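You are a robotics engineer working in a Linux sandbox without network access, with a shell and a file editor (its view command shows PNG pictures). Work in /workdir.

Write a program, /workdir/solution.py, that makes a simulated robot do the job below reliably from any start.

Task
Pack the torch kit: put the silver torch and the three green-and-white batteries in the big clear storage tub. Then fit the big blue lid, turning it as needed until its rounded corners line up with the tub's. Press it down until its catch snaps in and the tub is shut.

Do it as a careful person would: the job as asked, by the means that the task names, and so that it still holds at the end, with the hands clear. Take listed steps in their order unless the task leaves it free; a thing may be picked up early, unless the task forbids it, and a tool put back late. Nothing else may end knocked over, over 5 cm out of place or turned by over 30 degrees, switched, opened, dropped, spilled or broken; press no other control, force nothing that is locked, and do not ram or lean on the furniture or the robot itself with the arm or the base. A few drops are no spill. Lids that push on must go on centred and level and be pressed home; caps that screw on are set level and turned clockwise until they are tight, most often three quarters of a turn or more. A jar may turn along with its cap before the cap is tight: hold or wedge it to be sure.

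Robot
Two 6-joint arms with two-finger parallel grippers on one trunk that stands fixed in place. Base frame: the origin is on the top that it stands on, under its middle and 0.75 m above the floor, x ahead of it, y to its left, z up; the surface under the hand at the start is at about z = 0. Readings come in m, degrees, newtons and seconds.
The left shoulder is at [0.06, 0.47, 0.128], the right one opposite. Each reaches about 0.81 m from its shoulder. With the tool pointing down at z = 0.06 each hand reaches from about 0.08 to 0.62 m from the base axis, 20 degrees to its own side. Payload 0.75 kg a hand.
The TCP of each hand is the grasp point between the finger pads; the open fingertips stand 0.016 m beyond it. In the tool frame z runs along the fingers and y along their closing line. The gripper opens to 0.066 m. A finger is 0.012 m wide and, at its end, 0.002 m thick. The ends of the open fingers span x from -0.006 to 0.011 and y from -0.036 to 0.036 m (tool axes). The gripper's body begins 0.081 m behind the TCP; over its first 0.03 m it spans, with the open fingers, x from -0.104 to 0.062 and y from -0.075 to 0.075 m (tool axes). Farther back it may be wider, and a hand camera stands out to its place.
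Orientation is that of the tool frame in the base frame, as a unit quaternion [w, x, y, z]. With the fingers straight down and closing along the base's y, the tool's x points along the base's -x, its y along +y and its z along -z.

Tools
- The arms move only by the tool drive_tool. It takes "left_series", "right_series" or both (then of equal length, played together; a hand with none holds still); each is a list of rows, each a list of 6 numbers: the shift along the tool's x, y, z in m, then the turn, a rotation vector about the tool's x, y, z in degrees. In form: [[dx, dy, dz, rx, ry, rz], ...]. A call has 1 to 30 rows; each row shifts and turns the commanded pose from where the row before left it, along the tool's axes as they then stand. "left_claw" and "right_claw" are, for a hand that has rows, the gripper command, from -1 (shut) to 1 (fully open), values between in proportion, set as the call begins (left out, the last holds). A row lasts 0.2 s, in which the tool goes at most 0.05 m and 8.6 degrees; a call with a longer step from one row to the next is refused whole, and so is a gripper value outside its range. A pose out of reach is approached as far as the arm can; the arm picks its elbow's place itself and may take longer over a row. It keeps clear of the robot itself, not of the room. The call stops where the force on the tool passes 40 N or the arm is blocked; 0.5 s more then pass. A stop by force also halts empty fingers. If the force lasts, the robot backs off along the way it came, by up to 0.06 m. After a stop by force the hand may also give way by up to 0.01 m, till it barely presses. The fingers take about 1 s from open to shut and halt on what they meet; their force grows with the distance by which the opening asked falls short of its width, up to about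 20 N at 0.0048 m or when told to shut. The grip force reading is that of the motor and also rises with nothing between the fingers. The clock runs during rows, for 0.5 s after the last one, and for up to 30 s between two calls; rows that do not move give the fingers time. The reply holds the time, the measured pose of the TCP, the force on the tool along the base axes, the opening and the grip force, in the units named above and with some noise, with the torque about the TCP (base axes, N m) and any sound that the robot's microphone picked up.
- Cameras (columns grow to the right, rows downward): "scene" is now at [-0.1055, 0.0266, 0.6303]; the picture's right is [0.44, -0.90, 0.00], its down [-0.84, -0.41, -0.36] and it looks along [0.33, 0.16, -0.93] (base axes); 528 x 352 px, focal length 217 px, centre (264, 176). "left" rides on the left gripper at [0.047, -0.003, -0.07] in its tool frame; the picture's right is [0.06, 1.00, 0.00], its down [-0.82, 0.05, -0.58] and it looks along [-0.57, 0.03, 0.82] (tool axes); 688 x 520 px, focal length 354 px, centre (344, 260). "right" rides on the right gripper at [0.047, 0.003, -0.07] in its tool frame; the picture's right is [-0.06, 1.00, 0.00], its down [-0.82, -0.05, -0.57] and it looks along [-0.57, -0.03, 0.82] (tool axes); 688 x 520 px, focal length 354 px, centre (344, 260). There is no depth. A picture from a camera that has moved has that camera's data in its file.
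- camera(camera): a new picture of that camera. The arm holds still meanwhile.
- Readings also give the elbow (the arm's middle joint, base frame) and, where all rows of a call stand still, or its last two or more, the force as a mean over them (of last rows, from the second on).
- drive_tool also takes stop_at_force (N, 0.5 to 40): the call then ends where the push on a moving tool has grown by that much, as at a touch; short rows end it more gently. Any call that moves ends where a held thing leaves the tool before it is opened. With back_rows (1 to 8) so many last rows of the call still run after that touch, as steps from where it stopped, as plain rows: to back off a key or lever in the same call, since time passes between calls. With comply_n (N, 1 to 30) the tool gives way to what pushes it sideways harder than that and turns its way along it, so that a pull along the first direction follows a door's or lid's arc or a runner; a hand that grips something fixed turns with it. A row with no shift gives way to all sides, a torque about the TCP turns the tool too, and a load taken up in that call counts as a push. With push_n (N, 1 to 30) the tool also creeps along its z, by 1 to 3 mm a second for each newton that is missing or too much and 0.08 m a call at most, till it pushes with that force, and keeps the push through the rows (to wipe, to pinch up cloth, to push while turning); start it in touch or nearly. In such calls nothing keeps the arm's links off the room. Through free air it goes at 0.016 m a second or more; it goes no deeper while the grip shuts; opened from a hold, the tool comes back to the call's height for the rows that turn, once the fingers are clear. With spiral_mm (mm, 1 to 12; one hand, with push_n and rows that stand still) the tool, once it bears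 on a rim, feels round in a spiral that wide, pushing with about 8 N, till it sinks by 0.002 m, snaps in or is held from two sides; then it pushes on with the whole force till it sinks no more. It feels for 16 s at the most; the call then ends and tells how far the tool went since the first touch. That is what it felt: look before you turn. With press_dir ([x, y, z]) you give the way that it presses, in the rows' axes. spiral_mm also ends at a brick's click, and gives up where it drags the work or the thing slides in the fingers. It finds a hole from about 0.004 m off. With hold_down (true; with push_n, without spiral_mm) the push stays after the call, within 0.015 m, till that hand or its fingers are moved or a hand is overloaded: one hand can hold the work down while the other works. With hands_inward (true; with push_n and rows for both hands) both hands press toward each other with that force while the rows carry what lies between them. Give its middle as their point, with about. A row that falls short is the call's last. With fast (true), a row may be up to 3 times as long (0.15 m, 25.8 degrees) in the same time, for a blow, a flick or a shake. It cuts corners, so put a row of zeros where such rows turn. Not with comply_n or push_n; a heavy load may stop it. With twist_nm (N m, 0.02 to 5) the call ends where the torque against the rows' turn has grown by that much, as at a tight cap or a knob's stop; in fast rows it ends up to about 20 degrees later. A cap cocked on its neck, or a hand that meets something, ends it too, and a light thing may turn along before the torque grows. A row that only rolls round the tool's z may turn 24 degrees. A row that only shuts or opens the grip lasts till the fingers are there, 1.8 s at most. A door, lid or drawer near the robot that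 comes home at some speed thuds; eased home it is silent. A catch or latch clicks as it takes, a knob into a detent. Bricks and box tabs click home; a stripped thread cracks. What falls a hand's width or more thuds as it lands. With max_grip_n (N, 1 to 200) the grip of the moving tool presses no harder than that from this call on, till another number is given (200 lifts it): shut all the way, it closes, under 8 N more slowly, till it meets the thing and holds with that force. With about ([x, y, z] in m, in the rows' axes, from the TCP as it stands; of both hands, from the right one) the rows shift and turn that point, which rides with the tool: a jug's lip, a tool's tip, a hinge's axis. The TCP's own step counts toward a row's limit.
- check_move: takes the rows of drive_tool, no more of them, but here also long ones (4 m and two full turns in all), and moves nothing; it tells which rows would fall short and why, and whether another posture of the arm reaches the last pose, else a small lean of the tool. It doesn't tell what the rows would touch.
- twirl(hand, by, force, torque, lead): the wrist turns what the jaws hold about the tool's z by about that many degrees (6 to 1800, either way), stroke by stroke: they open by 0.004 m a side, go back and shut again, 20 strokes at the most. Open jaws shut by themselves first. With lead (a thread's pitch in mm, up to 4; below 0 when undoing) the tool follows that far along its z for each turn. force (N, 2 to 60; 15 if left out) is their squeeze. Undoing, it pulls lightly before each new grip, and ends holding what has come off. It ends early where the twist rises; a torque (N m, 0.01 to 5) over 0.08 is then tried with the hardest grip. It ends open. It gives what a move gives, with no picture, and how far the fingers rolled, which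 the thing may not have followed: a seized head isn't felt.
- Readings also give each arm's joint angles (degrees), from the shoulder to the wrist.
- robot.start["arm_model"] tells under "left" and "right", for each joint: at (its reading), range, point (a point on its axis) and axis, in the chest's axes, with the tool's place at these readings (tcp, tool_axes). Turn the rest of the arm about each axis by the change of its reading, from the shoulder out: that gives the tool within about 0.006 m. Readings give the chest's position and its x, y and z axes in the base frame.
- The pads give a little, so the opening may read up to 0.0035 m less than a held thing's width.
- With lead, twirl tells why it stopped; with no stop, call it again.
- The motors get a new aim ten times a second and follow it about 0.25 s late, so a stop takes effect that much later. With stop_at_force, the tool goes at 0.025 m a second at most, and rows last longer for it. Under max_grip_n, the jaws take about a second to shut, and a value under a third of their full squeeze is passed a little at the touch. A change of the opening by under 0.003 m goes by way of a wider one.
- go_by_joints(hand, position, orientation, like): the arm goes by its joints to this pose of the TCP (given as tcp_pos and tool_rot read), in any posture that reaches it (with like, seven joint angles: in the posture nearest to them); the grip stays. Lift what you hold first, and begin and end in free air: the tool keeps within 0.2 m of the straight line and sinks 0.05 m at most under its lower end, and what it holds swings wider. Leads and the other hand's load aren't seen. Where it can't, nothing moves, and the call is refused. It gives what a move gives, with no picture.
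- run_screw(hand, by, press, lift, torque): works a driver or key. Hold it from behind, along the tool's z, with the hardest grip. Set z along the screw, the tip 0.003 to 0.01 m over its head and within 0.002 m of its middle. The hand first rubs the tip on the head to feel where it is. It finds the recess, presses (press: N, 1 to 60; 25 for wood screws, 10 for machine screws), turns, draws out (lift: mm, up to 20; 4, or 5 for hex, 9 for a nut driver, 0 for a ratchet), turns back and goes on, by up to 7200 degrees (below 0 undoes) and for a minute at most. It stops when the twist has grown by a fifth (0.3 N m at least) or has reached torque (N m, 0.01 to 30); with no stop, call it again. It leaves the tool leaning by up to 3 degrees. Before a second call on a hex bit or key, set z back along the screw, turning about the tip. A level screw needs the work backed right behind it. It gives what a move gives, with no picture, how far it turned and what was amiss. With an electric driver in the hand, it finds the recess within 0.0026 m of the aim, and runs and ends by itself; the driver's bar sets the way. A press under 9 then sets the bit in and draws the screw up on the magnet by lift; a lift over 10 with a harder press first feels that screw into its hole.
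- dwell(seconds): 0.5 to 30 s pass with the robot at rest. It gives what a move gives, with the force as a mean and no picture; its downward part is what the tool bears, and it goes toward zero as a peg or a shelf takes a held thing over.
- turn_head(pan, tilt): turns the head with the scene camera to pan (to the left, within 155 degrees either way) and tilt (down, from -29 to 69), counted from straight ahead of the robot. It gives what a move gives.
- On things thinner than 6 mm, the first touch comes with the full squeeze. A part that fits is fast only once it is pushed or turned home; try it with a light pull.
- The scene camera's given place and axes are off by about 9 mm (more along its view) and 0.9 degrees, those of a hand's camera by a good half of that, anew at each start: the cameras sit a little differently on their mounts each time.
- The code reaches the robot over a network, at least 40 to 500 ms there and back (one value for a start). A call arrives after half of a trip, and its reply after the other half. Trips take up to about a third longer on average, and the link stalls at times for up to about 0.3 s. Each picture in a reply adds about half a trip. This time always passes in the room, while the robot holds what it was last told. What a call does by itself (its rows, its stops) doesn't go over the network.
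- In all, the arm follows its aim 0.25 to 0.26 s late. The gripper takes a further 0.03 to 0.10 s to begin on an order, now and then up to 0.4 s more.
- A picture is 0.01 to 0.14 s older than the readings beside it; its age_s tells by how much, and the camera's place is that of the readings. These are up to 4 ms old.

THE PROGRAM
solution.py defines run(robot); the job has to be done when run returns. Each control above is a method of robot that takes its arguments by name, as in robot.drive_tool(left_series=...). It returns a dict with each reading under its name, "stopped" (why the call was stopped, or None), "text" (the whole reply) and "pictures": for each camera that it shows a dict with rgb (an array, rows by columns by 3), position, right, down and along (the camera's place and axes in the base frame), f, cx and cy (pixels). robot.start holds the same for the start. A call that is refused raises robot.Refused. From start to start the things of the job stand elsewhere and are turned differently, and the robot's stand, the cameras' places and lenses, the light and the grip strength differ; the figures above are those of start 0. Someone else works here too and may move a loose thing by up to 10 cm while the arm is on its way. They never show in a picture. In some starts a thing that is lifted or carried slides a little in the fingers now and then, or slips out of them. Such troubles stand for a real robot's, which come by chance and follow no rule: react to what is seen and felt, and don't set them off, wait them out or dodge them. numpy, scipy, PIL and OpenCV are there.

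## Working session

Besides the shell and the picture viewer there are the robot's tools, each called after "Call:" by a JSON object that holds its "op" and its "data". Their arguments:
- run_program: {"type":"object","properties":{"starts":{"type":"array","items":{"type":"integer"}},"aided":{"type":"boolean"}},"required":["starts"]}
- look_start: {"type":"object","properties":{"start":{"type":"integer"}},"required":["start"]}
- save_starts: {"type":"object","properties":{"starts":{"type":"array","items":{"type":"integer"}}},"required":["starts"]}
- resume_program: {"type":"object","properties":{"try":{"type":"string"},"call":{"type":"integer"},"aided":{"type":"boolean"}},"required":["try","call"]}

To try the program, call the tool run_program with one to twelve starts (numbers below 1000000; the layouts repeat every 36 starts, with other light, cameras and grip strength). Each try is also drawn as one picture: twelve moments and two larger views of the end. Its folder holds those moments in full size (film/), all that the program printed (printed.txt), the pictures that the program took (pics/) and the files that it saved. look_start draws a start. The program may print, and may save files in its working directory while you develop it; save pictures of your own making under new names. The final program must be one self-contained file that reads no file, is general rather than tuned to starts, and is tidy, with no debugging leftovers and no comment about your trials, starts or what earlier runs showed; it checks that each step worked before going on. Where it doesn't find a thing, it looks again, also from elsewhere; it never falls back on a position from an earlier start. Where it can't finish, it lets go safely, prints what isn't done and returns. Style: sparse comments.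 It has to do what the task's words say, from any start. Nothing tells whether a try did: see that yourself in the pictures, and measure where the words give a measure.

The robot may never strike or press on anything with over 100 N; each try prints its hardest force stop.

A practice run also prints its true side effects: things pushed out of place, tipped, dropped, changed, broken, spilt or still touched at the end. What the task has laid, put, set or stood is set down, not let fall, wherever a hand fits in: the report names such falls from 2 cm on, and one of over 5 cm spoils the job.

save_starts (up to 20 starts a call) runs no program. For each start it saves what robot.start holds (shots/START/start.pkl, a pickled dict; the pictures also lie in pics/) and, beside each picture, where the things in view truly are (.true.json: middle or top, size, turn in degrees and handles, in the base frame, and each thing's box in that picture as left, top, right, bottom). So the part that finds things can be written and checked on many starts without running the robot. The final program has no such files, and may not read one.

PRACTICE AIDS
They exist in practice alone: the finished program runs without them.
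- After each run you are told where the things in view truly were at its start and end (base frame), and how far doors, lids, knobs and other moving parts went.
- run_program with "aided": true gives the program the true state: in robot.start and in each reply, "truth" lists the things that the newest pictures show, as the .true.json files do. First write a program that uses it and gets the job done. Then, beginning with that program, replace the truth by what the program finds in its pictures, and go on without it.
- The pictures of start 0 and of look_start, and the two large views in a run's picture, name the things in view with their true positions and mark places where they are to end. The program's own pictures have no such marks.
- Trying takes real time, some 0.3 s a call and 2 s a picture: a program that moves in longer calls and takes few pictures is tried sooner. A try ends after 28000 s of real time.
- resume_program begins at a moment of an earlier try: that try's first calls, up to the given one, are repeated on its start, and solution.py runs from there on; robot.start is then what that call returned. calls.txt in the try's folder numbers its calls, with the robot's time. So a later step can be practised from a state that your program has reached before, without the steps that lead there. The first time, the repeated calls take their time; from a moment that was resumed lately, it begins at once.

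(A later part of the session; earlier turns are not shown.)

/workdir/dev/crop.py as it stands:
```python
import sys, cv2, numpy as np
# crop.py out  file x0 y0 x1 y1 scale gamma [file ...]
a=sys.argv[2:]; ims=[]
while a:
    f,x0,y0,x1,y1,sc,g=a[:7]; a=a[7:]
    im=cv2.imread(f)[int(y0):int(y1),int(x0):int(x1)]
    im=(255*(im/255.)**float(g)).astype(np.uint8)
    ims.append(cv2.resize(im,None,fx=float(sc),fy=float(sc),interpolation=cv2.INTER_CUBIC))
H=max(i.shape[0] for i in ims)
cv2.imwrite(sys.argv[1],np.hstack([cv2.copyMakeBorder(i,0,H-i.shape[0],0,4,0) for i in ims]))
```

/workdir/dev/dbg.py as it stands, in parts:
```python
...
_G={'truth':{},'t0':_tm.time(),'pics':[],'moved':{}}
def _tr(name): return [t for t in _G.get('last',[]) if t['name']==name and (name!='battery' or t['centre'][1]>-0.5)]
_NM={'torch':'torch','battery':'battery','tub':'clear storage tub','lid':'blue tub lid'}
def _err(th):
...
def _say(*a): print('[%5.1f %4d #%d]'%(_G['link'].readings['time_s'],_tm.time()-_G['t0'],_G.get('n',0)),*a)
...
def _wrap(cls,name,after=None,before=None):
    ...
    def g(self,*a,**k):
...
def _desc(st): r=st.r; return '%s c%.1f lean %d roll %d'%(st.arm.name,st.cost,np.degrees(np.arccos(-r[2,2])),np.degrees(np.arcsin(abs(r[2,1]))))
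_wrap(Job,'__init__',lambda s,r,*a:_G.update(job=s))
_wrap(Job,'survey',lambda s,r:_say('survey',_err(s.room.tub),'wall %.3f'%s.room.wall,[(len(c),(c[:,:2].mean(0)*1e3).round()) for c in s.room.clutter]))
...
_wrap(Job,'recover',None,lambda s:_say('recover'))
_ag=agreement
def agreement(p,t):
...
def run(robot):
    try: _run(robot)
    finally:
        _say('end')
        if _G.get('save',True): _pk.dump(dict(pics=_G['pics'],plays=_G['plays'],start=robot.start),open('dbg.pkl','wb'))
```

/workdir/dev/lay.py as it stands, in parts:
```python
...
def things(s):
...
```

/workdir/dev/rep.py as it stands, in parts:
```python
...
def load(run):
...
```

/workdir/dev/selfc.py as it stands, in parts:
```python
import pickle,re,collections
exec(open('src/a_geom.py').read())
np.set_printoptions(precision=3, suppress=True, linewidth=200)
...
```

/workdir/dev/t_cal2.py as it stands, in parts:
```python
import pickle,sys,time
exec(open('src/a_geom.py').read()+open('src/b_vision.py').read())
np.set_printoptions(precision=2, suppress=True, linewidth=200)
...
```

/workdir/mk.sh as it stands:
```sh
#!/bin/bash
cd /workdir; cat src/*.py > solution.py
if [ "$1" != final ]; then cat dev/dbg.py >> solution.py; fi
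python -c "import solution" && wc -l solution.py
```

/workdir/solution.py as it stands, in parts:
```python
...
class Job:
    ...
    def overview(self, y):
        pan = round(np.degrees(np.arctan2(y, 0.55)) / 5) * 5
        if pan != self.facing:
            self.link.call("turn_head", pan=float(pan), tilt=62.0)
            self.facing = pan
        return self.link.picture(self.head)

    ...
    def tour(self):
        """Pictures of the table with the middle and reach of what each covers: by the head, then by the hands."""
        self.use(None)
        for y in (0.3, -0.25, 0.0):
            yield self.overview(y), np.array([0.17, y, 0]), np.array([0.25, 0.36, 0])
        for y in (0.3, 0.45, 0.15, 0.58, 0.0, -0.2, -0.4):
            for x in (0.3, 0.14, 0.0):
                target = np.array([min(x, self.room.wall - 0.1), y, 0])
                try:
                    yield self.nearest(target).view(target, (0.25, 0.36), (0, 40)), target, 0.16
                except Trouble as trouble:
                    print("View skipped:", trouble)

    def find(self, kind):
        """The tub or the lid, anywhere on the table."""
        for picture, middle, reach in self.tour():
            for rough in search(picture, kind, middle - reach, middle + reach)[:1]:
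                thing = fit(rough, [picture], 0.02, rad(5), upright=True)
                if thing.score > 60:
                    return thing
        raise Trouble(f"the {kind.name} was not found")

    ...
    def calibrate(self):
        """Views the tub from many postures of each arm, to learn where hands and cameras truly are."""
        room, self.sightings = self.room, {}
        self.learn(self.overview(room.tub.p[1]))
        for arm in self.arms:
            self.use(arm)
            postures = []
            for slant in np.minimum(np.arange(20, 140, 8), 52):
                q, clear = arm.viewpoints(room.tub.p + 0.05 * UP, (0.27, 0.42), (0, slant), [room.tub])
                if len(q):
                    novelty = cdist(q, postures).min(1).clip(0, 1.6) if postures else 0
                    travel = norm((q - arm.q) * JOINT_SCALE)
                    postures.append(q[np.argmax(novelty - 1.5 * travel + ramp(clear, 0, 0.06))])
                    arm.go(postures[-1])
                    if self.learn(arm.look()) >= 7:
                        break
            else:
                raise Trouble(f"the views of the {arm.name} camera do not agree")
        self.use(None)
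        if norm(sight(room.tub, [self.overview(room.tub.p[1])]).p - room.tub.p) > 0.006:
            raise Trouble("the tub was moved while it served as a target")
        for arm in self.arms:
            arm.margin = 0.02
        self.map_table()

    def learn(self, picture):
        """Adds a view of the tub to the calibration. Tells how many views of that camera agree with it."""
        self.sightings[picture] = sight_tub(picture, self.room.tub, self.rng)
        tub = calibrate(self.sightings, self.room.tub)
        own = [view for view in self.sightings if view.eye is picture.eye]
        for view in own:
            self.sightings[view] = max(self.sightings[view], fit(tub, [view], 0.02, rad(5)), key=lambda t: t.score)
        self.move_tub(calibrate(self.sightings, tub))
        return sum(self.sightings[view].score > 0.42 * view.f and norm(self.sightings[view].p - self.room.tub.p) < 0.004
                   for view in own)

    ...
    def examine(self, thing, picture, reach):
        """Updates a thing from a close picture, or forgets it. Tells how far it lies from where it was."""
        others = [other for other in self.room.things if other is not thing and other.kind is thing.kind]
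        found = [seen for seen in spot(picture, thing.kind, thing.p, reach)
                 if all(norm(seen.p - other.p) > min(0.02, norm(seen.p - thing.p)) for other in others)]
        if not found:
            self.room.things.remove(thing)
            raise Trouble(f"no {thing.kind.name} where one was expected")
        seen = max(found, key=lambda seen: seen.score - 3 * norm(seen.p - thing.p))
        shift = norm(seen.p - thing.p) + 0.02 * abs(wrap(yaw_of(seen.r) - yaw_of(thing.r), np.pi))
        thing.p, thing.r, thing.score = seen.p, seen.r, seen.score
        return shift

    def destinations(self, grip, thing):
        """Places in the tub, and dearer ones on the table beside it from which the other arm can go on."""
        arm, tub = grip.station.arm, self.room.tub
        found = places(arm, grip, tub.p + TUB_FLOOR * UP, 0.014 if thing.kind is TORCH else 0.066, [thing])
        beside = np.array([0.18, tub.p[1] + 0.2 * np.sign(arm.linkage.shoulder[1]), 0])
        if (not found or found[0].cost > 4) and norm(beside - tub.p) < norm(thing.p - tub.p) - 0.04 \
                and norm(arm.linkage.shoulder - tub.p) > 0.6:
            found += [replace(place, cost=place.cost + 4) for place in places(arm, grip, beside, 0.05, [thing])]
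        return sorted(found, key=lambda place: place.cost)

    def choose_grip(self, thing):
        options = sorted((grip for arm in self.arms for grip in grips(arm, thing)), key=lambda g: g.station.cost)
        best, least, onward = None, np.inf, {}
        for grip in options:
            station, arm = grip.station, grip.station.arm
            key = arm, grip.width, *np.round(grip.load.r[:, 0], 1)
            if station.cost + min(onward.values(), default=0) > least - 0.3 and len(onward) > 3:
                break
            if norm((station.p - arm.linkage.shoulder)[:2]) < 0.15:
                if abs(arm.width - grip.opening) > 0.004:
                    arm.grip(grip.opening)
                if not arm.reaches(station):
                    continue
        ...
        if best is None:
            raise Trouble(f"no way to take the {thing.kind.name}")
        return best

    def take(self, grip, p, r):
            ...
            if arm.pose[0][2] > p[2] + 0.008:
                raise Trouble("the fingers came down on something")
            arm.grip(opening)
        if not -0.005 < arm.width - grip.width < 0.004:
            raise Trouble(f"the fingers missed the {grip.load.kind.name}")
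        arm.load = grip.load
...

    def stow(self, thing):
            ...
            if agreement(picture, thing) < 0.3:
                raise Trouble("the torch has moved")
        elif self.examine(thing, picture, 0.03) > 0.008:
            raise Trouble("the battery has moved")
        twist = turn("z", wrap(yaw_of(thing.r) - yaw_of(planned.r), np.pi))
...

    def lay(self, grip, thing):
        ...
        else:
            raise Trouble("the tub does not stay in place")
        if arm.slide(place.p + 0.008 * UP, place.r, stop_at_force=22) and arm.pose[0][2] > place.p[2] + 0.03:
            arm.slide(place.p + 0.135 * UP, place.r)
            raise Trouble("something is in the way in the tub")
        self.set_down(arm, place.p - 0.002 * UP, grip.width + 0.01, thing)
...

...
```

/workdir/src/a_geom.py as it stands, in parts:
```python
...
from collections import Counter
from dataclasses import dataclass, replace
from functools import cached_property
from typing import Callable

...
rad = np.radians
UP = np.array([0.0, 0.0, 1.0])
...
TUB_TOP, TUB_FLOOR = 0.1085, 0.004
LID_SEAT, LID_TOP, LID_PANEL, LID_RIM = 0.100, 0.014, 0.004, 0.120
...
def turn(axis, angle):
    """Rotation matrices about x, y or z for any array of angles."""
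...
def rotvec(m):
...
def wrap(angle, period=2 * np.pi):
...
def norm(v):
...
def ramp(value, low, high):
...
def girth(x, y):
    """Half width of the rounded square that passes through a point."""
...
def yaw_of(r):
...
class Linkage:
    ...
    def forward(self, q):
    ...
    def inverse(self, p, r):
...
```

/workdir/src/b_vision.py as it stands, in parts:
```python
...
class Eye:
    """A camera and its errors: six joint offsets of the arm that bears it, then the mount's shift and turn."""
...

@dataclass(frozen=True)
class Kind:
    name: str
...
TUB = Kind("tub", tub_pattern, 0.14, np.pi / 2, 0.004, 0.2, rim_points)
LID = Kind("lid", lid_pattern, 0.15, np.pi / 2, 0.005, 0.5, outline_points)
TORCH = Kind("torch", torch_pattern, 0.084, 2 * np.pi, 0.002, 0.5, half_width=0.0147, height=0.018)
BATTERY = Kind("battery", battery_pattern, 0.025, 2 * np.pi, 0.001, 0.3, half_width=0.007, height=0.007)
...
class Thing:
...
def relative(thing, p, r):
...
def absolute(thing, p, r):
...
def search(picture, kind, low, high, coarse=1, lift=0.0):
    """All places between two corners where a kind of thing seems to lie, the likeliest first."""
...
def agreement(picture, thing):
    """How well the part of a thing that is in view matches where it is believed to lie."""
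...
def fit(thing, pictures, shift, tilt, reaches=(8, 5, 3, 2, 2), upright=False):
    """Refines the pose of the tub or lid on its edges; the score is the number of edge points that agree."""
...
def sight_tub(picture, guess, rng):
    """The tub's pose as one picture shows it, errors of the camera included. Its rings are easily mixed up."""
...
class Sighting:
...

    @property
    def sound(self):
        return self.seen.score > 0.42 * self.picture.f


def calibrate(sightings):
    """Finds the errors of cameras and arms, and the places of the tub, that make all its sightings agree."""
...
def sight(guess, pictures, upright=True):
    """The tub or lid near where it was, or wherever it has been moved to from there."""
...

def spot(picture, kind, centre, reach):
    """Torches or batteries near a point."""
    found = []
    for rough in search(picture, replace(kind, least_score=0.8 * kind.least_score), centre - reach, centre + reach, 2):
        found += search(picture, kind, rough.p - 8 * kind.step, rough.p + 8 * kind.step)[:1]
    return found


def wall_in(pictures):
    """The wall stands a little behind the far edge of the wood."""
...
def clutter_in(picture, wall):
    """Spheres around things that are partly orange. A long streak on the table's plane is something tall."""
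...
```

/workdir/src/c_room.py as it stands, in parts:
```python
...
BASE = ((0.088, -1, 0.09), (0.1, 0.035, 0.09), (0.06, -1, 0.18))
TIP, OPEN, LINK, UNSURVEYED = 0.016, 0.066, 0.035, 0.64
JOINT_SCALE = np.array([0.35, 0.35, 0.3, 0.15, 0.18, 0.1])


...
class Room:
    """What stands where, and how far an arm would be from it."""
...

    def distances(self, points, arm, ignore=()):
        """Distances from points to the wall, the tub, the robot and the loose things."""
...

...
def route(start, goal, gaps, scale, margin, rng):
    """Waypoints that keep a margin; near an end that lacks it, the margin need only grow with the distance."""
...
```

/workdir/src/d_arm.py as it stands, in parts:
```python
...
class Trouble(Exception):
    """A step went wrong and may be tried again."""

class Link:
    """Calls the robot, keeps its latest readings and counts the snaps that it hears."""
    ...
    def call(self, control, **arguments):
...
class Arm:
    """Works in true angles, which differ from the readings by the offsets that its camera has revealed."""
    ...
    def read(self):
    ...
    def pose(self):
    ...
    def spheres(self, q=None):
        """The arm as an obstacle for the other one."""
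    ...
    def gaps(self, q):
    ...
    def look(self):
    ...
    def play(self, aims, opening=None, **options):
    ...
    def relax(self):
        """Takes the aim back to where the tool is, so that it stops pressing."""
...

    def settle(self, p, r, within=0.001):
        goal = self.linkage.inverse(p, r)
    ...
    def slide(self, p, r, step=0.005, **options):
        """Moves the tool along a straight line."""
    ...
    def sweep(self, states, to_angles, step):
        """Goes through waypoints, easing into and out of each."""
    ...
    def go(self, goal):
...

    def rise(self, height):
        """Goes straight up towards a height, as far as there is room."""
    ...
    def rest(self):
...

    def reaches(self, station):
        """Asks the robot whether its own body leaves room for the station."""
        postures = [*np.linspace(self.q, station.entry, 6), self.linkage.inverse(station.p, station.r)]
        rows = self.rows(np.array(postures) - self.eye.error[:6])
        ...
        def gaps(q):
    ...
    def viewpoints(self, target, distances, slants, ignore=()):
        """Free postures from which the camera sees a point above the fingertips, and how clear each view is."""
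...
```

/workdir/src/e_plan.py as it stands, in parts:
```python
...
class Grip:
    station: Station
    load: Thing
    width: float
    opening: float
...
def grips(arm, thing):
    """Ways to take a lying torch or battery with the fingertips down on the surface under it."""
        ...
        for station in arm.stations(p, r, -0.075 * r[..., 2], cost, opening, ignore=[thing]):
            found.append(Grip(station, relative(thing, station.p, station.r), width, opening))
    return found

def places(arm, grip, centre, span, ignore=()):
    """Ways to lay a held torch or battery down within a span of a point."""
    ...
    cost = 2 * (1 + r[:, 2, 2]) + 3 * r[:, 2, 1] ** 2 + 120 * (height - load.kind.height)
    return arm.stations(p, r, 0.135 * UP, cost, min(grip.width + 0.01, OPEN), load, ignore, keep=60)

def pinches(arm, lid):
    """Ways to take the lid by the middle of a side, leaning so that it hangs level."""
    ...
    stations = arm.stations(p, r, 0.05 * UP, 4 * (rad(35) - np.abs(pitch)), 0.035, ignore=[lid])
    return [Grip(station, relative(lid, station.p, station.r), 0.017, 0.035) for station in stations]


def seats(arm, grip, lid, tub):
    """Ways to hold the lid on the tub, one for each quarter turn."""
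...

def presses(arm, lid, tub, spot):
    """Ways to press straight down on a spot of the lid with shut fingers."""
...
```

```bash
cd /workdir && python dev/crop.py /tmp/a.png shots/2/pics/000_right.png 150 70 380 240 3 0.8 shots/2/pics/000_scene.png 440 150 528 240 5 0.8
```

```text
(no output)
```

View /tmp/a.png

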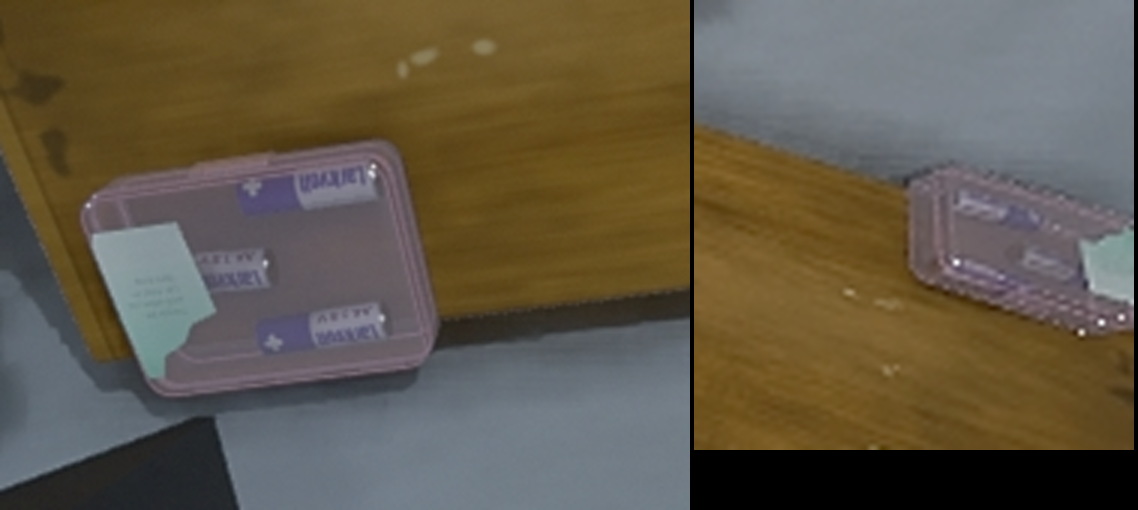

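```bash
cd /workdir && python - <<'EOF'
def sub(f,a,b,cnt=1):
    s=open(f).read(); assert a in s,(f,a[:60]); open(f,'w').write(s.replace(a,b,cnt))
sub('src/d_arm.py','''    def rise(self, height):''','''    def level_angles(self, load, states):
        """Postures that hold a load level at states of x, y, z and yaw."""
        r = turn("z", states[..., 3]) @ load.r.T
        return self.linkage.inverse(states[..., :3] - r @ load.p, r)

    def level_route(self, load, start, goal, ignore=()):
        """Waypoints on which a load stays level between two of its poses."""
        yaw = yaw_of(start.r)
        ends = np.array([[*start.p, yaw], [*goal.p, yaw + wrap(yaw_of(goal.r) - yaw)]])
        way = route(*ends, lambda states: self.room.gaps(self, self.level_angles(load, states), 0.02, load, ignore),
                    LEVEL_SCALE, self.margin, self.rng)
        return way and [ends[0], *way]

    def carry(self, goal):
        way = self.level_route(self.load, self.held, goal)
        if way is None:
            raise Trouble(f"no free way for the {self.load.kind.name}")
        self.slide(*self.linkage.forward(self.level_angles(self.load, way[0])))
        self.sweep(way, lambda states: self.level_angles(self.load, states), 0.015)

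    def holding(self, goal):
        """The tool pose that puts the load at a pose."""
        r = goal.r @ self.load.r.T
        return goal.p - r @ self.load.p, r

    def rise(self, height):''')
sub('src/d_arm.py','''    @property
    def width(self):''','''    @property
    def held(self):
        return absolute(self.load, *self.pose)

    @property
    def width(self):''')
sub('src/c_room.py','''JOINT_SCALE = np.array([0.35, 0.35, 0.3, 0.15, 0.18, 0.1])
''','''JOINT_SCALE, LEVEL_SCALE = np.array([0.35, 0.35, 0.3, 0.15, 0.18, 0.1]), np.array([1, 1, 1, 0.2])
''')
s=open('src/e_plan.py').read()
a=s.index('def seats('); b=s.index('def presses')
s=s[:a]+'''def over(tub, lid, height):
    """The lid level above the tub, turned the least that lines its corners up."""
    yaw = yaw_of(lid.r)
    return Thing(LID, tub.p + height * UP, turn("z", yaw + wrap(yaw_of(tub.r) - yaw, TUB.period)))


def seats(arm, grip, lid, tub):
    """Ways to hold the lid on the tub, one for each quarter turn."""
    quarters = turn("z", yaw_of(tub.r) + np.arange(4) * np.pi / 2)
    r = quarters @ grip.load.r.T
    p = tub.p + LID_SEAT * UP - r @ grip.load.p
    stretch = norm((p - arm.linkage.shoulder)[:, :2])
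    cost = 0.4 * np.abs(wrap(yaw_of(quarters) - yaw_of(lid.r))) + 4 * np.maximum(stretch - 0.4, 0)
    return arm.stations(p, r, (LID_CARRY - LID_SEAT) * UP, cost, grip.opening, ignore=[lid, tub])


'''+s[b:]
s=s.replace('''@dataclass
class Grip:''','''LID_CARRY = 0.145


@dataclass
class Grip:''')
open('src/e_plan.py','w').write(s)
EOF
cat > src/f_job.py <<'EOF'


# ---------------------------------------------------------------- the job

KIT = Counter({TORCH: 1, BATTERY: 3})


class Survey:
    """Finds the things and keeps track of them."""

    def __init__(self, robot):
        self.link, self.room, self.rng = Link(robot), Room(), np.random.default_rng(1)
        self.arms = self.room.arms = [Arm(name, self.link, self.room, self.rng) for name in ("left", "right")]
        self.head, self.facing = Eye("scene", robot.start), None
        self.sightings, self.rejected = [], []

    def overview(self, y):
        pan = round(np.degrees(np.arctan2(y, 0.55)) / 5) * 5
        if self.facing is None or abs(pan - self.facing) > 5:
            self.link.call("turn_head", pan=float(pan), tilt=62.0)
            self.facing = pan
        return self.link.picture(self.head)

    def use(self, arm):
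        for other in self.arms:
            if other is not arm:
                other.rest()
        return arm

    def nearest(self, point):
        return self.use(min(self.arms, key=lambda arm: norm(arm.linkage.shoulder - point)))

    def tour(self, by_hand=True):
        """Pictures of the table with the middle and reach of what each covers: by the head, then by the hands."""
        self.use(None)
        for y in (0.3, -0.25, 0.0):
            yield self.overview(y), np.array([0.17, y, 0]), np.array([0.25, 0.36, 0])
        for y, x in product((0.3, 0.45, 0.15, 0.58, 0.0, -0.2, -0.4), (0.3, 0.14, 0.0)) if by_hand else ():
            target = np.array([min(x, self.room.wall - 0.1), y, 0])
            with attempt("A view was left out"):
                yield self.nearest(target).view(target, (0.25, 0.36), (0, 40)), target, 0.16

    def find(self, kind):
        """The tub or the lid, anywhere on the table."""
        for picture, middle, reach in self.tour():
            for rough in search(picture, kind, middle - reach, middle + reach)[:1]:
                thing = fit(rough, [picture], 0.02, rad(5), upright=True)
                if thing.score > 60:
                    return thing
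        raise Trouble(f"the {kind.name} was not found")

    def map_table(self):
        pictures = [self.overview(y) for y in (-0.25, 0.3)]
        self.room.wall = wall_in(pictures) or self.room.wall
        self.room.clutter = [spheres for picture in pictures for spheres in clutter_in(picture, self.room.wall)]

    def get_bearings(self):
        """Keeps high over the unknown table until the arms are calibrated and the things are found."""
        room = self.room
        room.wall, room.level = max((arm.spheres() @ [1, 0, 0, 1]).max() for arm in self.arms), 0.23
        room.tub = self.find(TUB)
        self.map_table()
        room.level = TUB_TOP
        self.learn(self.overview(room.tub.p[1]))
        for arm in self.arms:
            self.calibrate(self.use(arm))
        self.use(None)
        self.check_tub([self.overview(room.tub.p[1])])
        room.lid = self.find(LID)
        self.map_table()
        room.level = 0.0

    def calibrate(self, arm):
        """Views the tub from many postures, to learn where a hand and its camera truly are."""
        postures, tub = [], self.room.tub
        for slant in np.minimum(np.arange(20, 150, 8), 52):
            q, clear = arm.viewpoints(self.room.tub.p + 0.05 * UP, (0.27, 0.42), (0, slant), [self.room.tub])
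            if not len(q):
                continue
            novelty = cdist(q, postures).min(1).clip(0, 1.6) if postures else 0
            postures.append(q[np.argmax(novelty - 1.5 * norm((q - arm.q) * JOINT_SCALE) + ramp(clear, 0, 0.06))])
            with attempt("A view was left out"):
                arm.go(postures[-1])
                if self.learn(arm.look()) >= 7:
                    arm.margin = 0.02
                    return
        raise Trouble(f"the views of the {arm.name} camera do not agree")

    def learn(self, picture):
        """Adds a view of the tub to the calibration. Tells how many views of that camera agree with it."""
        seen = sight_tub(picture, self.room.tub, self.rng)
        if picture.eye is not self.head and norm(seen.p - self.room.tub.p) > 0.006:
            overview = self.overview(self.room.tub.p[1])
            if self.check_tub([overview], 0.006):
                self.learn(overview)
        self.sightings.append(Sighting(picture, seen, self.room.tub))
        calibrate(self.sightings)
        own = [each for each in self.sightings if each.picture.eye is picture.eye]
        for each in own:
            each.seen = max(each.seen, fit(each.tub, [each.picture], 0.02, rad(5)), key=lambda seen: seen.score)
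        calibrate(self.sightings)
        return sum(each.sound and norm(each.seen.p - each.tub.p) < 0.004 for each in own)

    def check_tub(self, pictures, least=0.0):
        """Brings the tub and its contents up to date if it has moved by more than a little; tells by how much."""
        old, new = self.room.tub, sight(self.room.tub, pictures)
        if new.score < 60:
            raise Trouble("the tub is not seen where it was")
        twist = wrap(yaw_of(new.r) - yaw_of(old.r), TUB.period)
        moved = norm(new.p - old.p) + 0.08 * abs(twist)
        if moved <= least:
            return 0.0
        for thing in self.packed():
            thing.p, thing.r = new.p + turn("z", twist) @ (thing.p - old.p), turn("z", twist) @ thing.r
        self.room.tub = Thing(TUB, new.p * [1, 1, 0], turn("z", yaw_of(old.r) + twist), new.score)
        return moved

    def in_tub(self, thing):
        return girth(*((thing.p - self.room.tub.p) @ self.room.tub.r)[:2]) < 0.097

    def packed(self, kind=None):
        return [thing for thing in self.room.things if self.in_tub(thing) and kind in (None, thing.kind)]

    def missing(self):
        return KIT - Counter(thing.kind for thing in self.packed())

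    def loose(self):
        return [thing for thing in self.room.things if not self.in_tub(thing) and thing.kind in self.missing()]

    def strays(self, picture, middle, reach):
        """The torches and batteries that a picture shows on the table and that are not known yet."""
        known = self.room.things + self.rejected * (picture.eye is self.head)
        return [thing for kind in KIT for thing in spot(picture, kind, middle, reach)
                if thing.p[0] < self.room.wall - 0.025 and not self.in_tub(thing)
                and all(norm(thing.p - other.p) > 0.8 * kind.half_length for other in known if other.kind is kind)]

    def find_kit(self):
        for view in self.tour():
            self.room.things += self.strays(*view)
            if not self.missing() - Counter(thing.kind for thing in self.loose()):
                return
        if not self.loose():
            raise Trouble("a part of the kit was not found")

    def examine(self, thing, picture, reach):
        """Updates a thing from a close picture, or forgets it. Tells how far it lies from where it was."""
        others = [other for other in self.room.things if other is not thing and other.kind is thing.kind]
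        found = [seen for seen in spot(picture, thing.kind, thing.p, reach)
                 if all(norm(seen.p - other.p) > min(0.02, norm(seen.p - thing.p)) for other in others)
                 and not self.in_tub(seen)]
        if not found:
            self.room.things.remove(thing)
            self.rejected.append(thing)
            raise Trouble(f"no {thing.kind.name} where one was expected")
        seen = max(found, key=lambda seen: seen.score - 3 * norm(seen.p - thing.p))
        shift = norm(seen.p - thing.p) + 0.02 * abs(wrap(yaw_of(seen.r) - yaw_of(thing.r), np.pi))
        thing.p, thing.r, thing.score = seen.p, seen.r, seen.score
        return shift

    def take_stock(self, picture):
        """Updates the tub's contents from a picture. Gives those laid there that it does not show."""
        hidden = []
        for kind, count in KIT.items():
            old = self.packed(kind)
            new = [thing for thing in spot(picture, kind, self.room.tub.p, 0.1, TUB_FLOOR) if self.in_tub(thing)]
            for thing in new[:count]:
                if old:
                    match = min(old, key=lambda other: norm(other.p - thing.p))
                    old.remove(match)
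                    self.room.things.remove(match)
                self.room.things.append(thing)
            hidden += old
        return hidden

    def look_into_tub(self):
        """Gives the things laid in the tub that none of several views shows."""
        arm, least = self.nearest(self.room.tub.p), None
        for slants in ((0, 20), (15, 30), (0, 30)):
            elsewhere = None if least is None else arm.q + self.rng.normal(0, 0.8, 6)
            picture = arm.view(self.room.tub.p, (0.3, 0.38), slants, [self.room.tub, *self.packed()], elsewhere)
            self.check_tub([picture], 0.005)
            hidden = self.take_stock(picture)
            least = hidden if least is None else min(hidden, least, key=len)
            if not hidden and not self.missing():
                break
        return least


class Job(Survey):
    def __init__(self, robot):
        super().__init__(robot)
        self.setbacks, self.taken_from = Counter(), None
        self.checked = self.closed = False

    # ---- handling

    def take(self, grip, p, r):
        """Goes down to a pose until the fingertips touch, narrows the jaws, touches again, shuts them and lifts."""
        arm = grip.station.arm
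        above = arm.linkage.forward(grip.station.entry)[0] - grip.station.p
        above /= above[2]
        if not arm.slide(p + 0.008 * above, r, stop_at_force=24):
            arm.settle(p + 0.006 * above, r, 0.002)
        for opening in (min(grip.width + 0.007, OPEN), 0.0):
            arm.slide(p - 0.002 * above, r, 0.002, stop_at_force=13)
            arm.relax()
            if arm.pose[0][2] > p[2] + 0.008:
                raise Trouble("the fingers came down on something")
            arm.grip(opening)
        if not -0.005 < arm.width - grip.width < 0.004:
            raise Trouble(f"the fingers missed the {grip.load.kind.name}")
        arm.load = grip.load
        self.taken_from = arm.held
        self.room.forget(grip.thing)
        arm.slide(p + 0.05 * above, r, 0.007)

    def set_down(self, arm, p):
        """Lowers the load until it touches, and lets go of it."""
        arm.slide(p, arm.pose[1], 0.002, stop_at_force=13)
        arm.relax()
        if arm.width < EMPTY:
            raise Trouble(f"the {arm.load.kind.name} has left the fingers")
        laid = arm.held
        arm.grip(min(arm.width + (0.016 if laid.kind is LID else 0.012), OPEN), 4)
        arm.load = None
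        self.room.put(laid)

    def put_back(self, arm):
        p, r = arm.holding(self.taken_from)
        if arm.load.kind is LID:
            arm.rise(arm.pose[0][2] + max(LID_CARRY - arm.held.p[2], 0))
            arm.carry(replace(self.taken_from, p=self.taken_from.p + 0.04 * UP))
        else:
            arm.go(arm.linkage.inverse(p + 0.04 * UP, r))
        arm.slide(p + 0.008 * UP, r, stop_at_force=22)
        self.set_down(arm, p - 0.002 * UP)

    def recover(self):
        """Empties the hands and takes them up."""
        self.link.call("dwell", seconds=1.0)
        for arm in self.arms:
            if arm.load and arm.width < EMPTY:
                fallen, arm.load = arm.held, None
                self.room.put(replace(fallen, p=fallen.p * [1, 1, 0]))
                if fallen.kind is not LID and self.in_tub(fallen):
                    self.room.things.pop()
            if arm.load:
                self.put_back(arm)
            elif arm.pose[0][2] < 0.13:
                arm.grip(min(arm.width + 0.012, OPEN), 4)
            arm.rise(0.17)

    def insist(self, step, done, tries):
        for _ in range(tries):
            if done():
                break
            try:
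                step()
            except Trouble as trouble:
                print("Setback:", trouble)
                with attempt("Could not clear the hands"):
                    self.recover()
        return done()

    # ---- packing

    def destinations(self, grip):
        """Places in the tub, and dearer ones on the table beside it from which the other arm can go on."""
        arm, tub, thing = grip.station.arm, self.room.tub, grip.thing
        found = places(arm, grip, tub.p + TUB_FLOOR * UP, 0.014 if thing.kind is TORCH else 0.066)
        beside = np.array([0.18, tub.p[1] + 0.2 * np.sign(arm.linkage.shoulder[1]), 0])
        if (not found or found[0].cost > 4) and norm(beside - tub.p) < norm(thing.p - tub.p) - 0.04 \
                and norm(arm.linkage.shoulder - tub.p) > 0.6:
            found += [replace(place, cost=place.cost + 4) for place in places(arm, grip, beside, 0.05)]
        return sorted(found, key=lambda place: place.cost)

    def choose_grip(self, thing):
        options = sorted((grip for arm in self.arms for grip in grips(arm, thing)), key=lambda g: g.station.cost)
        best, least, onward = None, np.inf, {}
        for grip in options:
            station, arm = grip.station, grip.station.arm
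            key = arm, grip.width, *np.round(grip.load.r[:, 0], 1)
            if station.cost + min(onward.values(), default=0) > least - 0.3 and len(onward) > 3:
                break
            if not arm.reaches(station, grip.opening):
                continue
            if key not in onward:
                onward[key] = min((place.cost for place in self.destinations(grip)), default=np.inf)
            if station.cost + onward[key] < least:
                best, least = grip, station.cost + onward[key]
        if best is None:
            raise Trouble(f"no way to take the {thing.kind.name}")
        return best

    def pick(self, thing):
        arm = self.nearest(thing.p)
        arm.grip(OPEN, 1)
        distances = (0.28, 0.36) if thing.kind is TORCH else (0.17, 0.28)
        self.examine(thing, arm.view(thing.p, distances, (0, 40), [thing]), 0.12)
        grip = self.choose_grip(thing)
        arm = self.use(grip.station.arm)
        arm.grip(grip.opening, 3)
        arm.go(grip.station.entry)
        picture, planned = arm.look(), replace(thing)
        if thing.kind is TORCH:
            if agreement(picture, thing) < 0.3:
                raise Trouble("the torch has moved")
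        elif self.examine(thing, picture, 0.12) > 0.008:
            raise Trouble("the battery has moved")
        twist = turn("z", wrap(yaw_of(thing.r) - yaw_of(planned.r), np.pi))
        self.take(grip, thing.p + twist @ (grip.station.p - planned.p), twist @ grip.station.r)
        arm.rise(0.16)
        return grip

    def lay(self, grip):
        arm = grip.station.arm
        for _ in range(5):
            options = self.destinations(grip)
            if not options:
                raise Trouble(f"no place for the {grip.thing.kind.name}")
            place = options[0]
            arm.go(place.entry)
            picture = arm.look()
            if self.check_tub([picture, self.overview(self.room.tub.p[1])]) < 0.006:
                break
        else:
            raise Trouble("the tub does not stay in place")
        if arm.slide(place.p + 0.008 * UP, place.r, stop_at_force=22) and arm.pose[0][2] > place.p[2] + 0.02:
            arm.rise(0.16)
            raise Trouble("something is in the way")
        self.set_down(arm, place.p - 0.002 * UP)
        arm.slide(place.p + 0.135 * UP, place.r, 0.01)
        self.take_stock(arm.look())

    def pack(self):
        if self.loose():
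            thing = min(self.loose(), key=lambda t: (self.setbacks[t], t.kind is not TORCH, -t.score))
            self.setbacks[thing] += 1
            self.lay(self.pick(thing))
        elif self.missing():
            if self.setbacks:
                self.look_into_tub()
            if self.missing():
                self.find_kit()
        else:
            for thing in self.look_into_tub():
                if any(stray.kind is thing.kind for view in self.tour(False) for stray in self.strays(*view)):
                    self.room.forget(thing)
            self.checked = not self.missing()

    # ---- the lid

    def plan_lid(self):
        """A pinch on the lid and a way to hold it on the tub, with a free way between them."""
        lid, tub = self.room.lid, self.room.tub
        options = [(grip, seat) for arm in self.arms for grip in pinches(arm, lid) for seat in seats(arm, grip, lid, tub)]
        for grip, seat in sorted(options, key=lambda pair: pair[0].station.cost + pair[1].cost)[:12]:
            ends = [replace(end, p=end.p * [1, 1, 0] + LID_CARRY * UP) for end in (lid, absolute(grip.load, seat.p, seat.r))]
            if seat.arm.reaches(grip.station, grip.opening) and seat.arm.level_route(grip.load, *ends, [lid]):
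                return grip, seat
        raise Trouble("no way to bring the lid onto the tub")

    def watch(self, arm, expected=()):
        """Puts a hand where its camera sees the top of the tub from the side, clear of what will come there."""
        room = self.room
        with room.expecting(expected):
            arm.grip(0.01, 1)
            return arm.view(room.tub.p + 0.07 * UP, (0.3, 0.42), (35, 60), [room.tub, room.lid])

    def both_views(self, observer):
        return [observer.look(), self.overview(self.room.tub.p[1])]

    def misfit(self, lid, height):
        """How far the lid's rim is from its place above the tub: sideways, and up or down."""
        goal = over(self.room.tub, lid, height)
        twist = rotvec(lid.r @ goal.r.T)
        return norm((lid.p - goal.p)[:2]) + 0.03 * abs(twist[2]), abs(lid.p[2] - height) + 0.12 * norm(twist[:2])

    def steer(self, arm, observer, height):
        """Measures the lid in the fingers. Tells how far it is off, and gives the tool pose that mends it."""
        pictures = self.both_views(observer)
        moved = self.check_tub(pictures, 0.003)
        lid = sight(arm.held, pictures, upright=False)
        if lid.score < 50:
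            raise Trouble("the lid is not seen in the hand")
        arm.load = relative(lid, *arm.pose)
        if moved > 0.01:
            arm.rise(arm.pose[0][2] + max(LID_CARRY - lid.p[2], 0))
            arm.carry(over(self.room.tub, lid, LID_CARRY))
        return self.misfit(lid, height)

    def fit_lid(self):
        room = self.room
        grip, seat = self.plan_lid()
        arm = self.use(seat.arm)
        arm.rest()
        observer = next(other for other in self.arms if other is not arm)
        above = absolute(grip.load, *arm.linkage.forward(seat.entry))
        picture = self.watch(observer, [arm.spheres(q) for q in (seat.entry, grip.station.entry)])
        if room.lid.p[2] < 0.02:
            pictures = [picture, self.overview(room.tub.p[1])]
            self.check_tub(pictures)
            for picture in pictures:
                self.learn(picture)
        arm.grip(grip.opening, 3)
        arm.go(grip.station.entry)
        planned = room.lid
        room.lid = grip.thing = sight(planned, [arm.look(), self.overview(planned.p[1])], planned.p[2] < 0.02)
        twist = turn("z", wrap(yaw_of(room.lid.r) - yaw_of(planned.r), LID.period))
        if norm(room.lid.p - planned.p) + 0.1 * norm(rotvec(twist)) > 0.012:
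            raise Trouble("the lid has moved")
        self.take(grip, room.lid.p + twist @ (grip.station.p - planned.p), twist @ grip.station.r)
        self.link.snaps = 0
        arm.slide(arm.pose[0] + (LID_CARRY - arm.held.p[2]) * UP, arm.pose[1], 0.008)
        arm.carry(over(room.tub, above, LID_CARRY))
        for height, tolerance in ((LID_CARRY, 0.02), (0.128, 0.004), (0.114, 0.0012)):
            for _ in range(6):
                aside, askew = self.steer(arm, observer, height)
                if aside < tolerance and askew < tolerance + 0.003:
                    break
                arm.settle(*arm.holding(over(room.tub, arm.held, height)), 0.0008)
        for height in (0.109, 0.104):
            arm.settle(*arm.holding(over(room.tub, arm.held, height)), 0.0008)
        self.set_down(arm, arm.holding(over(room.tub, arm.held, LID_SEAT - 0.002))[0])
        arm.slide(arm.pose[0] + 0.05 * UP, arm.pose[1], 0.008)
        self.measure_lid(observer)

    def measure_lid(self, observer):
        pictures = self.both_views(observer)
        self.check_tub(pictures)
        self.room.lid = sight(self.room.lid, pictures, upright=False)

    def press_lid(self):
        room = self.room
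        spot = room.lid.p + LID_PANEL * UP
        stations = [station for arm in self.arms for station in presses(arm, room.lid, room.tub, spot)]
        if not stations:
            raise Trouble("no way to press on the lid")
        station = min(stations, key=lambda station: station.cost)
        arm = self.use(station.arm)
        arm.grip(0.002, 3)
        arm.go(station.entry)
        arm.slide(station.p + 0.006 * UP, station.r, stop_at_force=22)
        arm.slide(station.p - 0.002 * UP, station.r, 0.002, stop_at_force=13)
        for force in (10, 20, 28):
            arm.press(force)
            if self.link.snaps:
                break
        arm.relax()
        arm.slide(station.p + 0.05 * UP, station.r, 0.008)
        self.watch(arm)
        self.measure_lid(arm)

    def shut(self):
        if self.misfit(self.room.lid, LID_SEAT)[0] > 0.006:
            self.fit_lid()
        if self.misfit(self.room.lid, LID_SEAT)[0] < 0.006:
            self.press_lid()
            aside, askew = self.misfit(self.room.lid, LID_SEAT)
            self.closed = aside < 0.005 and askew < 0.0055 and self.link.snaps > 0
            if not self.closed:
                self.fit_lid()


def run(robot):
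    job = Job(robot)
    with attempt("Could not start"):
        job.get_bearings()
        if job.insist(job.pack, lambda: job.checked, 24):
            job.insist(job.shut, lambda: job.closed, 8)
    with attempt("Could not park the arms"):
        job.use(None)
    missing = job.missing() if job.room.tub else KIT
    for kind, count in missing.items():
        print(f"Not done: {count} x {kind.name} not in the tub")
    print("The tub is shut." if job.closed else "Not done: the tub is not shut")
EOF
python - <<'EOF'
def sub(f,a,b,cnt=1):
    s=open(f).read(); assert a in s,(f,a[:60]); open(f,'w').write(s.replace(a,b,cnt))
import os; os.chdir('/workdir')
sub('src/a_geom.py','from dataclasses','from contextlib import contextmanager\nfrom dataclasses')
sub('src/a_geom.py','from typing','from itertools import product\nfrom typing')
sub('src/b_vision.py','''def spot(picture, kind, centre, reach):
    """Torches or batteries near a point."""
    found = []
    for rough in search(picture, replace(kind, least_score=0.8 * kind.least_score), centre - reach, centre + reach, 2):
        found += search(picture, kind, rough.p - 8 * kind.step, rough.p + 8 * kind.step)[:1]
    return found''','''def spot(picture, kind, centre, reach, lift=0.0):
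    """Torches or batteries near a point."""
    found, lenient = [], replace(kind, least_score=0.8 * kind.least_score)
    for rough in search(picture, lenient, centre - reach, centre + reach, 2, lift):
        found += search(picture, kind, rough.p - 8 * kind.step, rough.p + 8 * kind.step, 1, lift)[:1]
    return [replace(thing, kind=kind) for thing in found]''')
sub('src/c_room.py','''    def distances(self''','''    def put(self, thing):
        if thing.kind is LID:
            self.lid = thing
        else:
            self.things.append(Thing(thing.kind, np.array([*thing.p[:2], thing.kind.height]), turn("z", yaw_of(thing.r))))

    def forget(self, thing):
        self.things = [other for other in self.things if other is not thing]
        if thing is self.lid:
            self.lid = None

    @contextmanager
    def expecting(self, spheres):
        clutter, self.clutter = self.clutter, self.clutter + list(spheres)
        try:
            yield
        finally:
            self.clutter = clutter

    def distances(self''')
sub('src/c_room.py','TIP, OPEN, LINK, UNSURVEYED = 0.016, 0.066, 0.035, 0.64','TIP, OPEN, EMPTY, LINK, UNSURVEYED = 0.016, 0.066, 0.007, 0.035, 0.64')
sub('src/d_arm.py','''class Link:''','''@contextmanager
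def attempt(otherwise):
    try:
        yield
    except Trouble as trouble:
        print(f"{otherwise}: {trouble}")


class Link:''')
sub('src/d_arm.py','''    def reaches(self, station):
        """Asks the robot whether its own body leaves room for the station."""
''','''    def reaches(self, station, opening):
        """Asks the robot whether its own body leaves room for a station near its base."""
        if norm((station.p - self.linkage.shoulder)[:2]) > 0.15:
            return True
        if abs(self.width - opening) > 0.004:
            self.grip(opening)
''')
sub('src/d_arm.py','''    def settle(self''','''    def press(self, force):
        down = (self.pose[1].T @ -UP).tolist()
        self.play([self.aim] * 16, push_n=force, press_dir=down)

    def settle(self''')
sub('src/e_plan.py','''    station: Station
    load: Thing''','''    station: Station
    thing: Thing
    load: Thing''')
sub('src/e_plan.py','Grip(station, relative(thing','Grip(station, thing, relative(thing')
sub('src/e_plan.py','Grip(station, relative(lid','Grip(station, lid, relative(lid')
sub('src/e_plan.py','def places(arm, grip, centre, span, ignore=()):','def places(arm, grip, centre, span):')
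sub('src/e_plan.py','load, ignore, keep=60)','load, [grip.thing], keep=60)')
sub('src/f_job.py','postures, tub = [], self.room.tub','postures = []')
s=open('dev/dbg.py').read()
a=s.index("_wrap(Job,'__init__'"); b=s.index("_ag=agreement")
s=s[:a]+'''_wrap(Survey,'__init__',lambda s,r,*a:_G.update(job=s))
_wrap(Survey,'get_bearings',lambda s,r:(_say('bearings',_err(s.room.tub),'wall %.3f'%s.room.wall,[(len(c),(c[:,:2].mean(0)*1e3).round()) for c in s.room.clutter],'resid',np.array([norm(t.seen.p-t.tub.p)*1e3 for t in s.sightings]),[(np.degrees(a.eye.error[:6]),a.eye.error[6:9]*1e3) for a in s.arms]),_ckpt('bearings')))
_wrap(Survey,'find',lambda s,r,k:_say('find',_err(r)))
_wrap(Survey,'find_kit',lambda s,r:_say('kit',[_err(t) for t in s.loose()]))
_wrap(Survey,'examine',lambda s,r,t,*a:_say(' examine shift %.1f'%(r*1e3),_err(t)))
_wrap(Survey,'check_tub',lambda s,r,*a:r and _say(' tub moved %.1f'%(r*1e3),_err(s.room.tub)))
_wrap(Survey,'take_stock',lambda s,r,*a:_say(' stock hidden',len(r),[_err(t) for t in s.packed()]))
_wrap(Job,'choose_grip',lambda s,r,t:_say(' grip',_desc(r.station),'w',r.width,'load',r.load.p*1e3))
_wrap(Job,'take',lambda s,r,g,p,R:_say(' took w %.4f'%g.station.arm.width,'from-plan',(s.taken_from.p-g.thing.p)*1e3,_err(g.station.arm.held)))
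_wrap(Job,'set_down',lambda s,r,arm,p:_say(' laid pos-plan',(arm.pose[0]-p)*1e3,'lean %d'%np.degrees(np.arccos(-arm.pose[1][2,2])),'F',arm.link.readings[arm.name+'_ft_force']))
_wrap(Job,'recover',None,lambda s:_say('recover'))
_wrap(Job,'pack',None,lambda s:_ckpt('pack'))
_wrap(Job,'shut',None,lambda s:_ckpt('shut'))
_wrap(Job,'plan_lid',lambda s,r:_say(' pinch',_desc(r[0].station),(r[0].station.p-s.room.lid.p)*1e3,'seat',_desc(r[1]),(r[1].p-s.room.tub.p)*1e3))
def _rel(s,lid):
    a,b=_tr(_NM['lid']),_tr(_NM['tub']); g=over(s.room.tub,lid,0); tw=np.degrees(rotvec(lid.r@g.r.T))
    out='seen %s tw %s sc %d'%((lid.p-g.p)*1e3,tw,lid.score)
    if a and b: out+=' TRUE %s yaw %.0f tilt %s'%((np.array(a[0]['centre'])-[*b[0]['centre'][:2],0.007])*1e3,wrap(a[0]['yaw']-b[0]['yaw'],90),a[0]['tilt'])
    return out
_wrap(Job,'steer',lambda s,r,arm,o,h:_say(' steer',h,_rel(s,arm.held),'w %.4f'%arm.width))
_wrap(Job,'measure_lid',lambda s,r,o:_say(' lid',_rel(s,s.room.lid),'snaps',s.link.snaps))
_wrap(Arm,'press',lambda s,r,f:_say(' press',f,s.pose[0]*1e3,s.link.readings[s.name+'_ft_force']))
def _ckpt(tag):
    j=_G['job']; d=lambda t:t and (t.kind.name,t.p,t.r,t.score)
    _G.setdefault('ckpt',[]).append(dict(tag=tag,n=_G['n'],errors={e.name:e.error.copy() for e in [j.head]+[a.eye for a in j.arms]},tub=d(j.room.tub),lid=d(j.room.lid),things=[d(t) for t in j.room.things],clutter=j.room.clutter,wall=j.room.wall,aims=[a.aim for a in j.arms],facing=j.facing))
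'''+s[b:]
s=s.replace("plays=_G['plays'],","plays=_G['plays'],ckpt=_G.get('ckpt'),")
open('dev/dbg.py','w').write(s)
EOF
./mk.sh
```

```text
1596 solution.py
```

Call:
{"op": "run_program", "data": {"starts": [6], "aided": true}}

```text
start 6: the program ran to its end; ended at 1819 s after 745 calls; force stops 1, the hardest at 40 N; side effects: torch was dropped, not set down; torch was let fall 13 cm into its place; picture: runs/020_start6/film.png
truly, at the start (base frame, m): torch middle [0.231, 0.139, 0.022], turned 47.0 degrees; clear storage tub middle [0.29, -0.08, 0.054], turned -90.0 degrees; battery middle [0.108, 0.202, 0.007], turned -67.0 degrees; battery middle [0.271, 0.286, 0.007], turned 160.0 degrees; battery middle [0.17, 0.259, 0.007], turned -30.0 degrees; eraser middle [0.34, 0.3, 0.006], turned -90.0 degrees; surface spray bottle middle [0.325, 0.57, 0.112], turned 0.0 degrees; blue tub lid middle [0.29, -0.37, 0.007], turned -90.0 degrees
truly, at the end (base frame, m): torch middle [0.298, -0.109, 0.025], turned 139.0 degrees; clear storage tub middle [0.294, -0.088, 0.054], turned -89.0 degrees; battery middle [0.111, 0.202, 0.007], turned -66.0 degrees; battery middle [0.266, 0.29, 0.007], turned 161.0 degrees; battery middle [0.172, 0.259, 0.007], turned -32.0 degrees; surface spray bottle middle [0.325, 0.57, 0.112], turned 0.0 degrees; blue tub lid middle [0.29, -0.37, 0.007], turned -90.0 degrees; battery middle [0.344, -0.588, 0.011], turned -90.0 degrees; pink battery box lid middle [0.37, -0.61, 0.028], turned to -0.0 degrees (shut 0.0, open 110.0); eraser middle [0.34, 0.3, 0.006], turned -90.0 degrees; pink battery box middle [0.37, -0.61, 0.011], turned -90.0 degrees; battery middle [0.396, -0.598, 0.011], turned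 -89.0 degrees; battery middle [0.369, -0.635, 0.011], turned -93.0 degrees
truly, parts that move: pink battery box lid turns from 0 (shut) to 110 (open) degrees: -0 at the start, -0 to -0 on the way, -0 at the end; surface spray bottle trigger turns from 0 (shut) to 20 (open) degrees: -0 at the start, -0 to -0 on the way, -0 at the end
 examine shift 3.3 battery at [105. 206.   7.] err [-3.  4.  0.] yaw 1.5 sc 0.74
[1542.7 2455 #638]  took w 0.0129 from-plan [0.3 1.3 1.6] battery at [111. 195.  59.] err [-4.1  4.4  1.9] yaw 0.9 sc 0.71
[1561.3 2492 #644]  tub moved 0.9 tub at [294. -85.  -0.] err [-0.3  2.6 -0. ] yaw -0.3 sc 208.00
Setback: something is in the way
[1563.7 2495 #645] recover
[1589.2 2534 #653]  laid pos-plan [-0.1 -0.1  2. ] lean 12 F [-1.3, -0.7, 1.5]
[1595.8 2543 #657]  examine shift 5.4 battery at [269. 290.   7.] err [-2.  4.  0.] yaw 2.2 sc 0.86
[1595.8 2545 #657]  grip left c0.1 lean 7 roll 0 w 0.014 load [ 0.  -0.   9.7]
[1603.3 2555 #660]  examine shift 2.7 battery at [267. 291.   7.] err [-4.  5.  0.] yaw 1.0 sc 0.74
[1620.5 2576 #669]  took w 0.0128 from-plan [ 0.1 -0.3  1.2] battery at [272. 290.  59.] err [-3.5  4.2  1.4] yaw 0.5 sc 0.86
[1630.8 2596 #674]  tub moved 1.1 tub at [295. -85.  -0.] err [ 0.6  2.8 -0. ] yaw -0.5 sc 218.00
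Setback: something is in the way
[1633.2 2599 #675] recover
[1652.1 2629 #682]  laid pos-plan [-5.5  3.4  1.9] lean 6 F [0.1, -1.3, 1.3]
[1658.6 2646 #686]  examine shift 3.5 battery at [167. 265.   7.] err [-3.3  4.1  0. ] yaw 2.2 sc 0.80
[1658.6 2649 #686]  grip left c0.1 lean 14 roll 0 w 0.014 load [-0.  -0.  10.3]
[1665.9 2658 #689]  examine shift 1.4 battery at [166. 265.   7.] err [-4.3  4.1  0. ] yaw 1.0 sc 0.81
[1686.1 2683 #700]  took w 0.0127 from-plan [-0.7  0.6  1.5] battery at [176. 259.  58.] err [-5.8  5.2  1.1] yaw 0.2 sc 0.80
[1700.1 2711 #705]  tub moved 1.3 tub at [294. -85.  -0.] err [-0.   2.7 -0. ] yaw -0.9 sc 201.00
Setback: something is in the way
[1703.0 2715 #706] recover
[1726.7 2753 #713]  laid pos-plan [-1.2 -4.3  2.2] lean 12 F [-5.5, 2.3, 7.7]
[1733.5 2764 #717]  examine shift 3.9 battery at [108. 205.   7.] err [-2.2  3.2  0. ] yaw 3.2 sc 0.69
[1733.5 2768 #717]  grip left c0.1 lean 14 roll 0 w 0.014 load [ 0.   0.  10.3]
[1743.8 2782 #720]  examine shift 3.0 battery at [107. 207.   7.] err [-3.2  5.2  0. ] yaw 0.9 sc 0.74
[1761.9 2805 #729]  took w 0.0127 from-plan [0.3 0.3 1.5] battery at [113. 196.  59.] err [-3.8  4.4  1.9] yaw 0.9 sc 0.69
[1776.3 2835 #734]  tub moved 1.2 tub at [295. -85.  -0.] err [ 0.6  2.9 -0. ] yaw -1.3 sc 217.00
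Setback: something is in the way
[1779.2 2838 #735] recover
[1801.0 2872 #742]  laid pos-plan [-0.7  0.   2. ] lean 11 F [-0.6, -1.0, 2.3]
Not done: 1 x torch not in the tub
Not done: 3 x battery not in the tub
Not done: the tub is not shut
[1818.4 2890 #745] end
```

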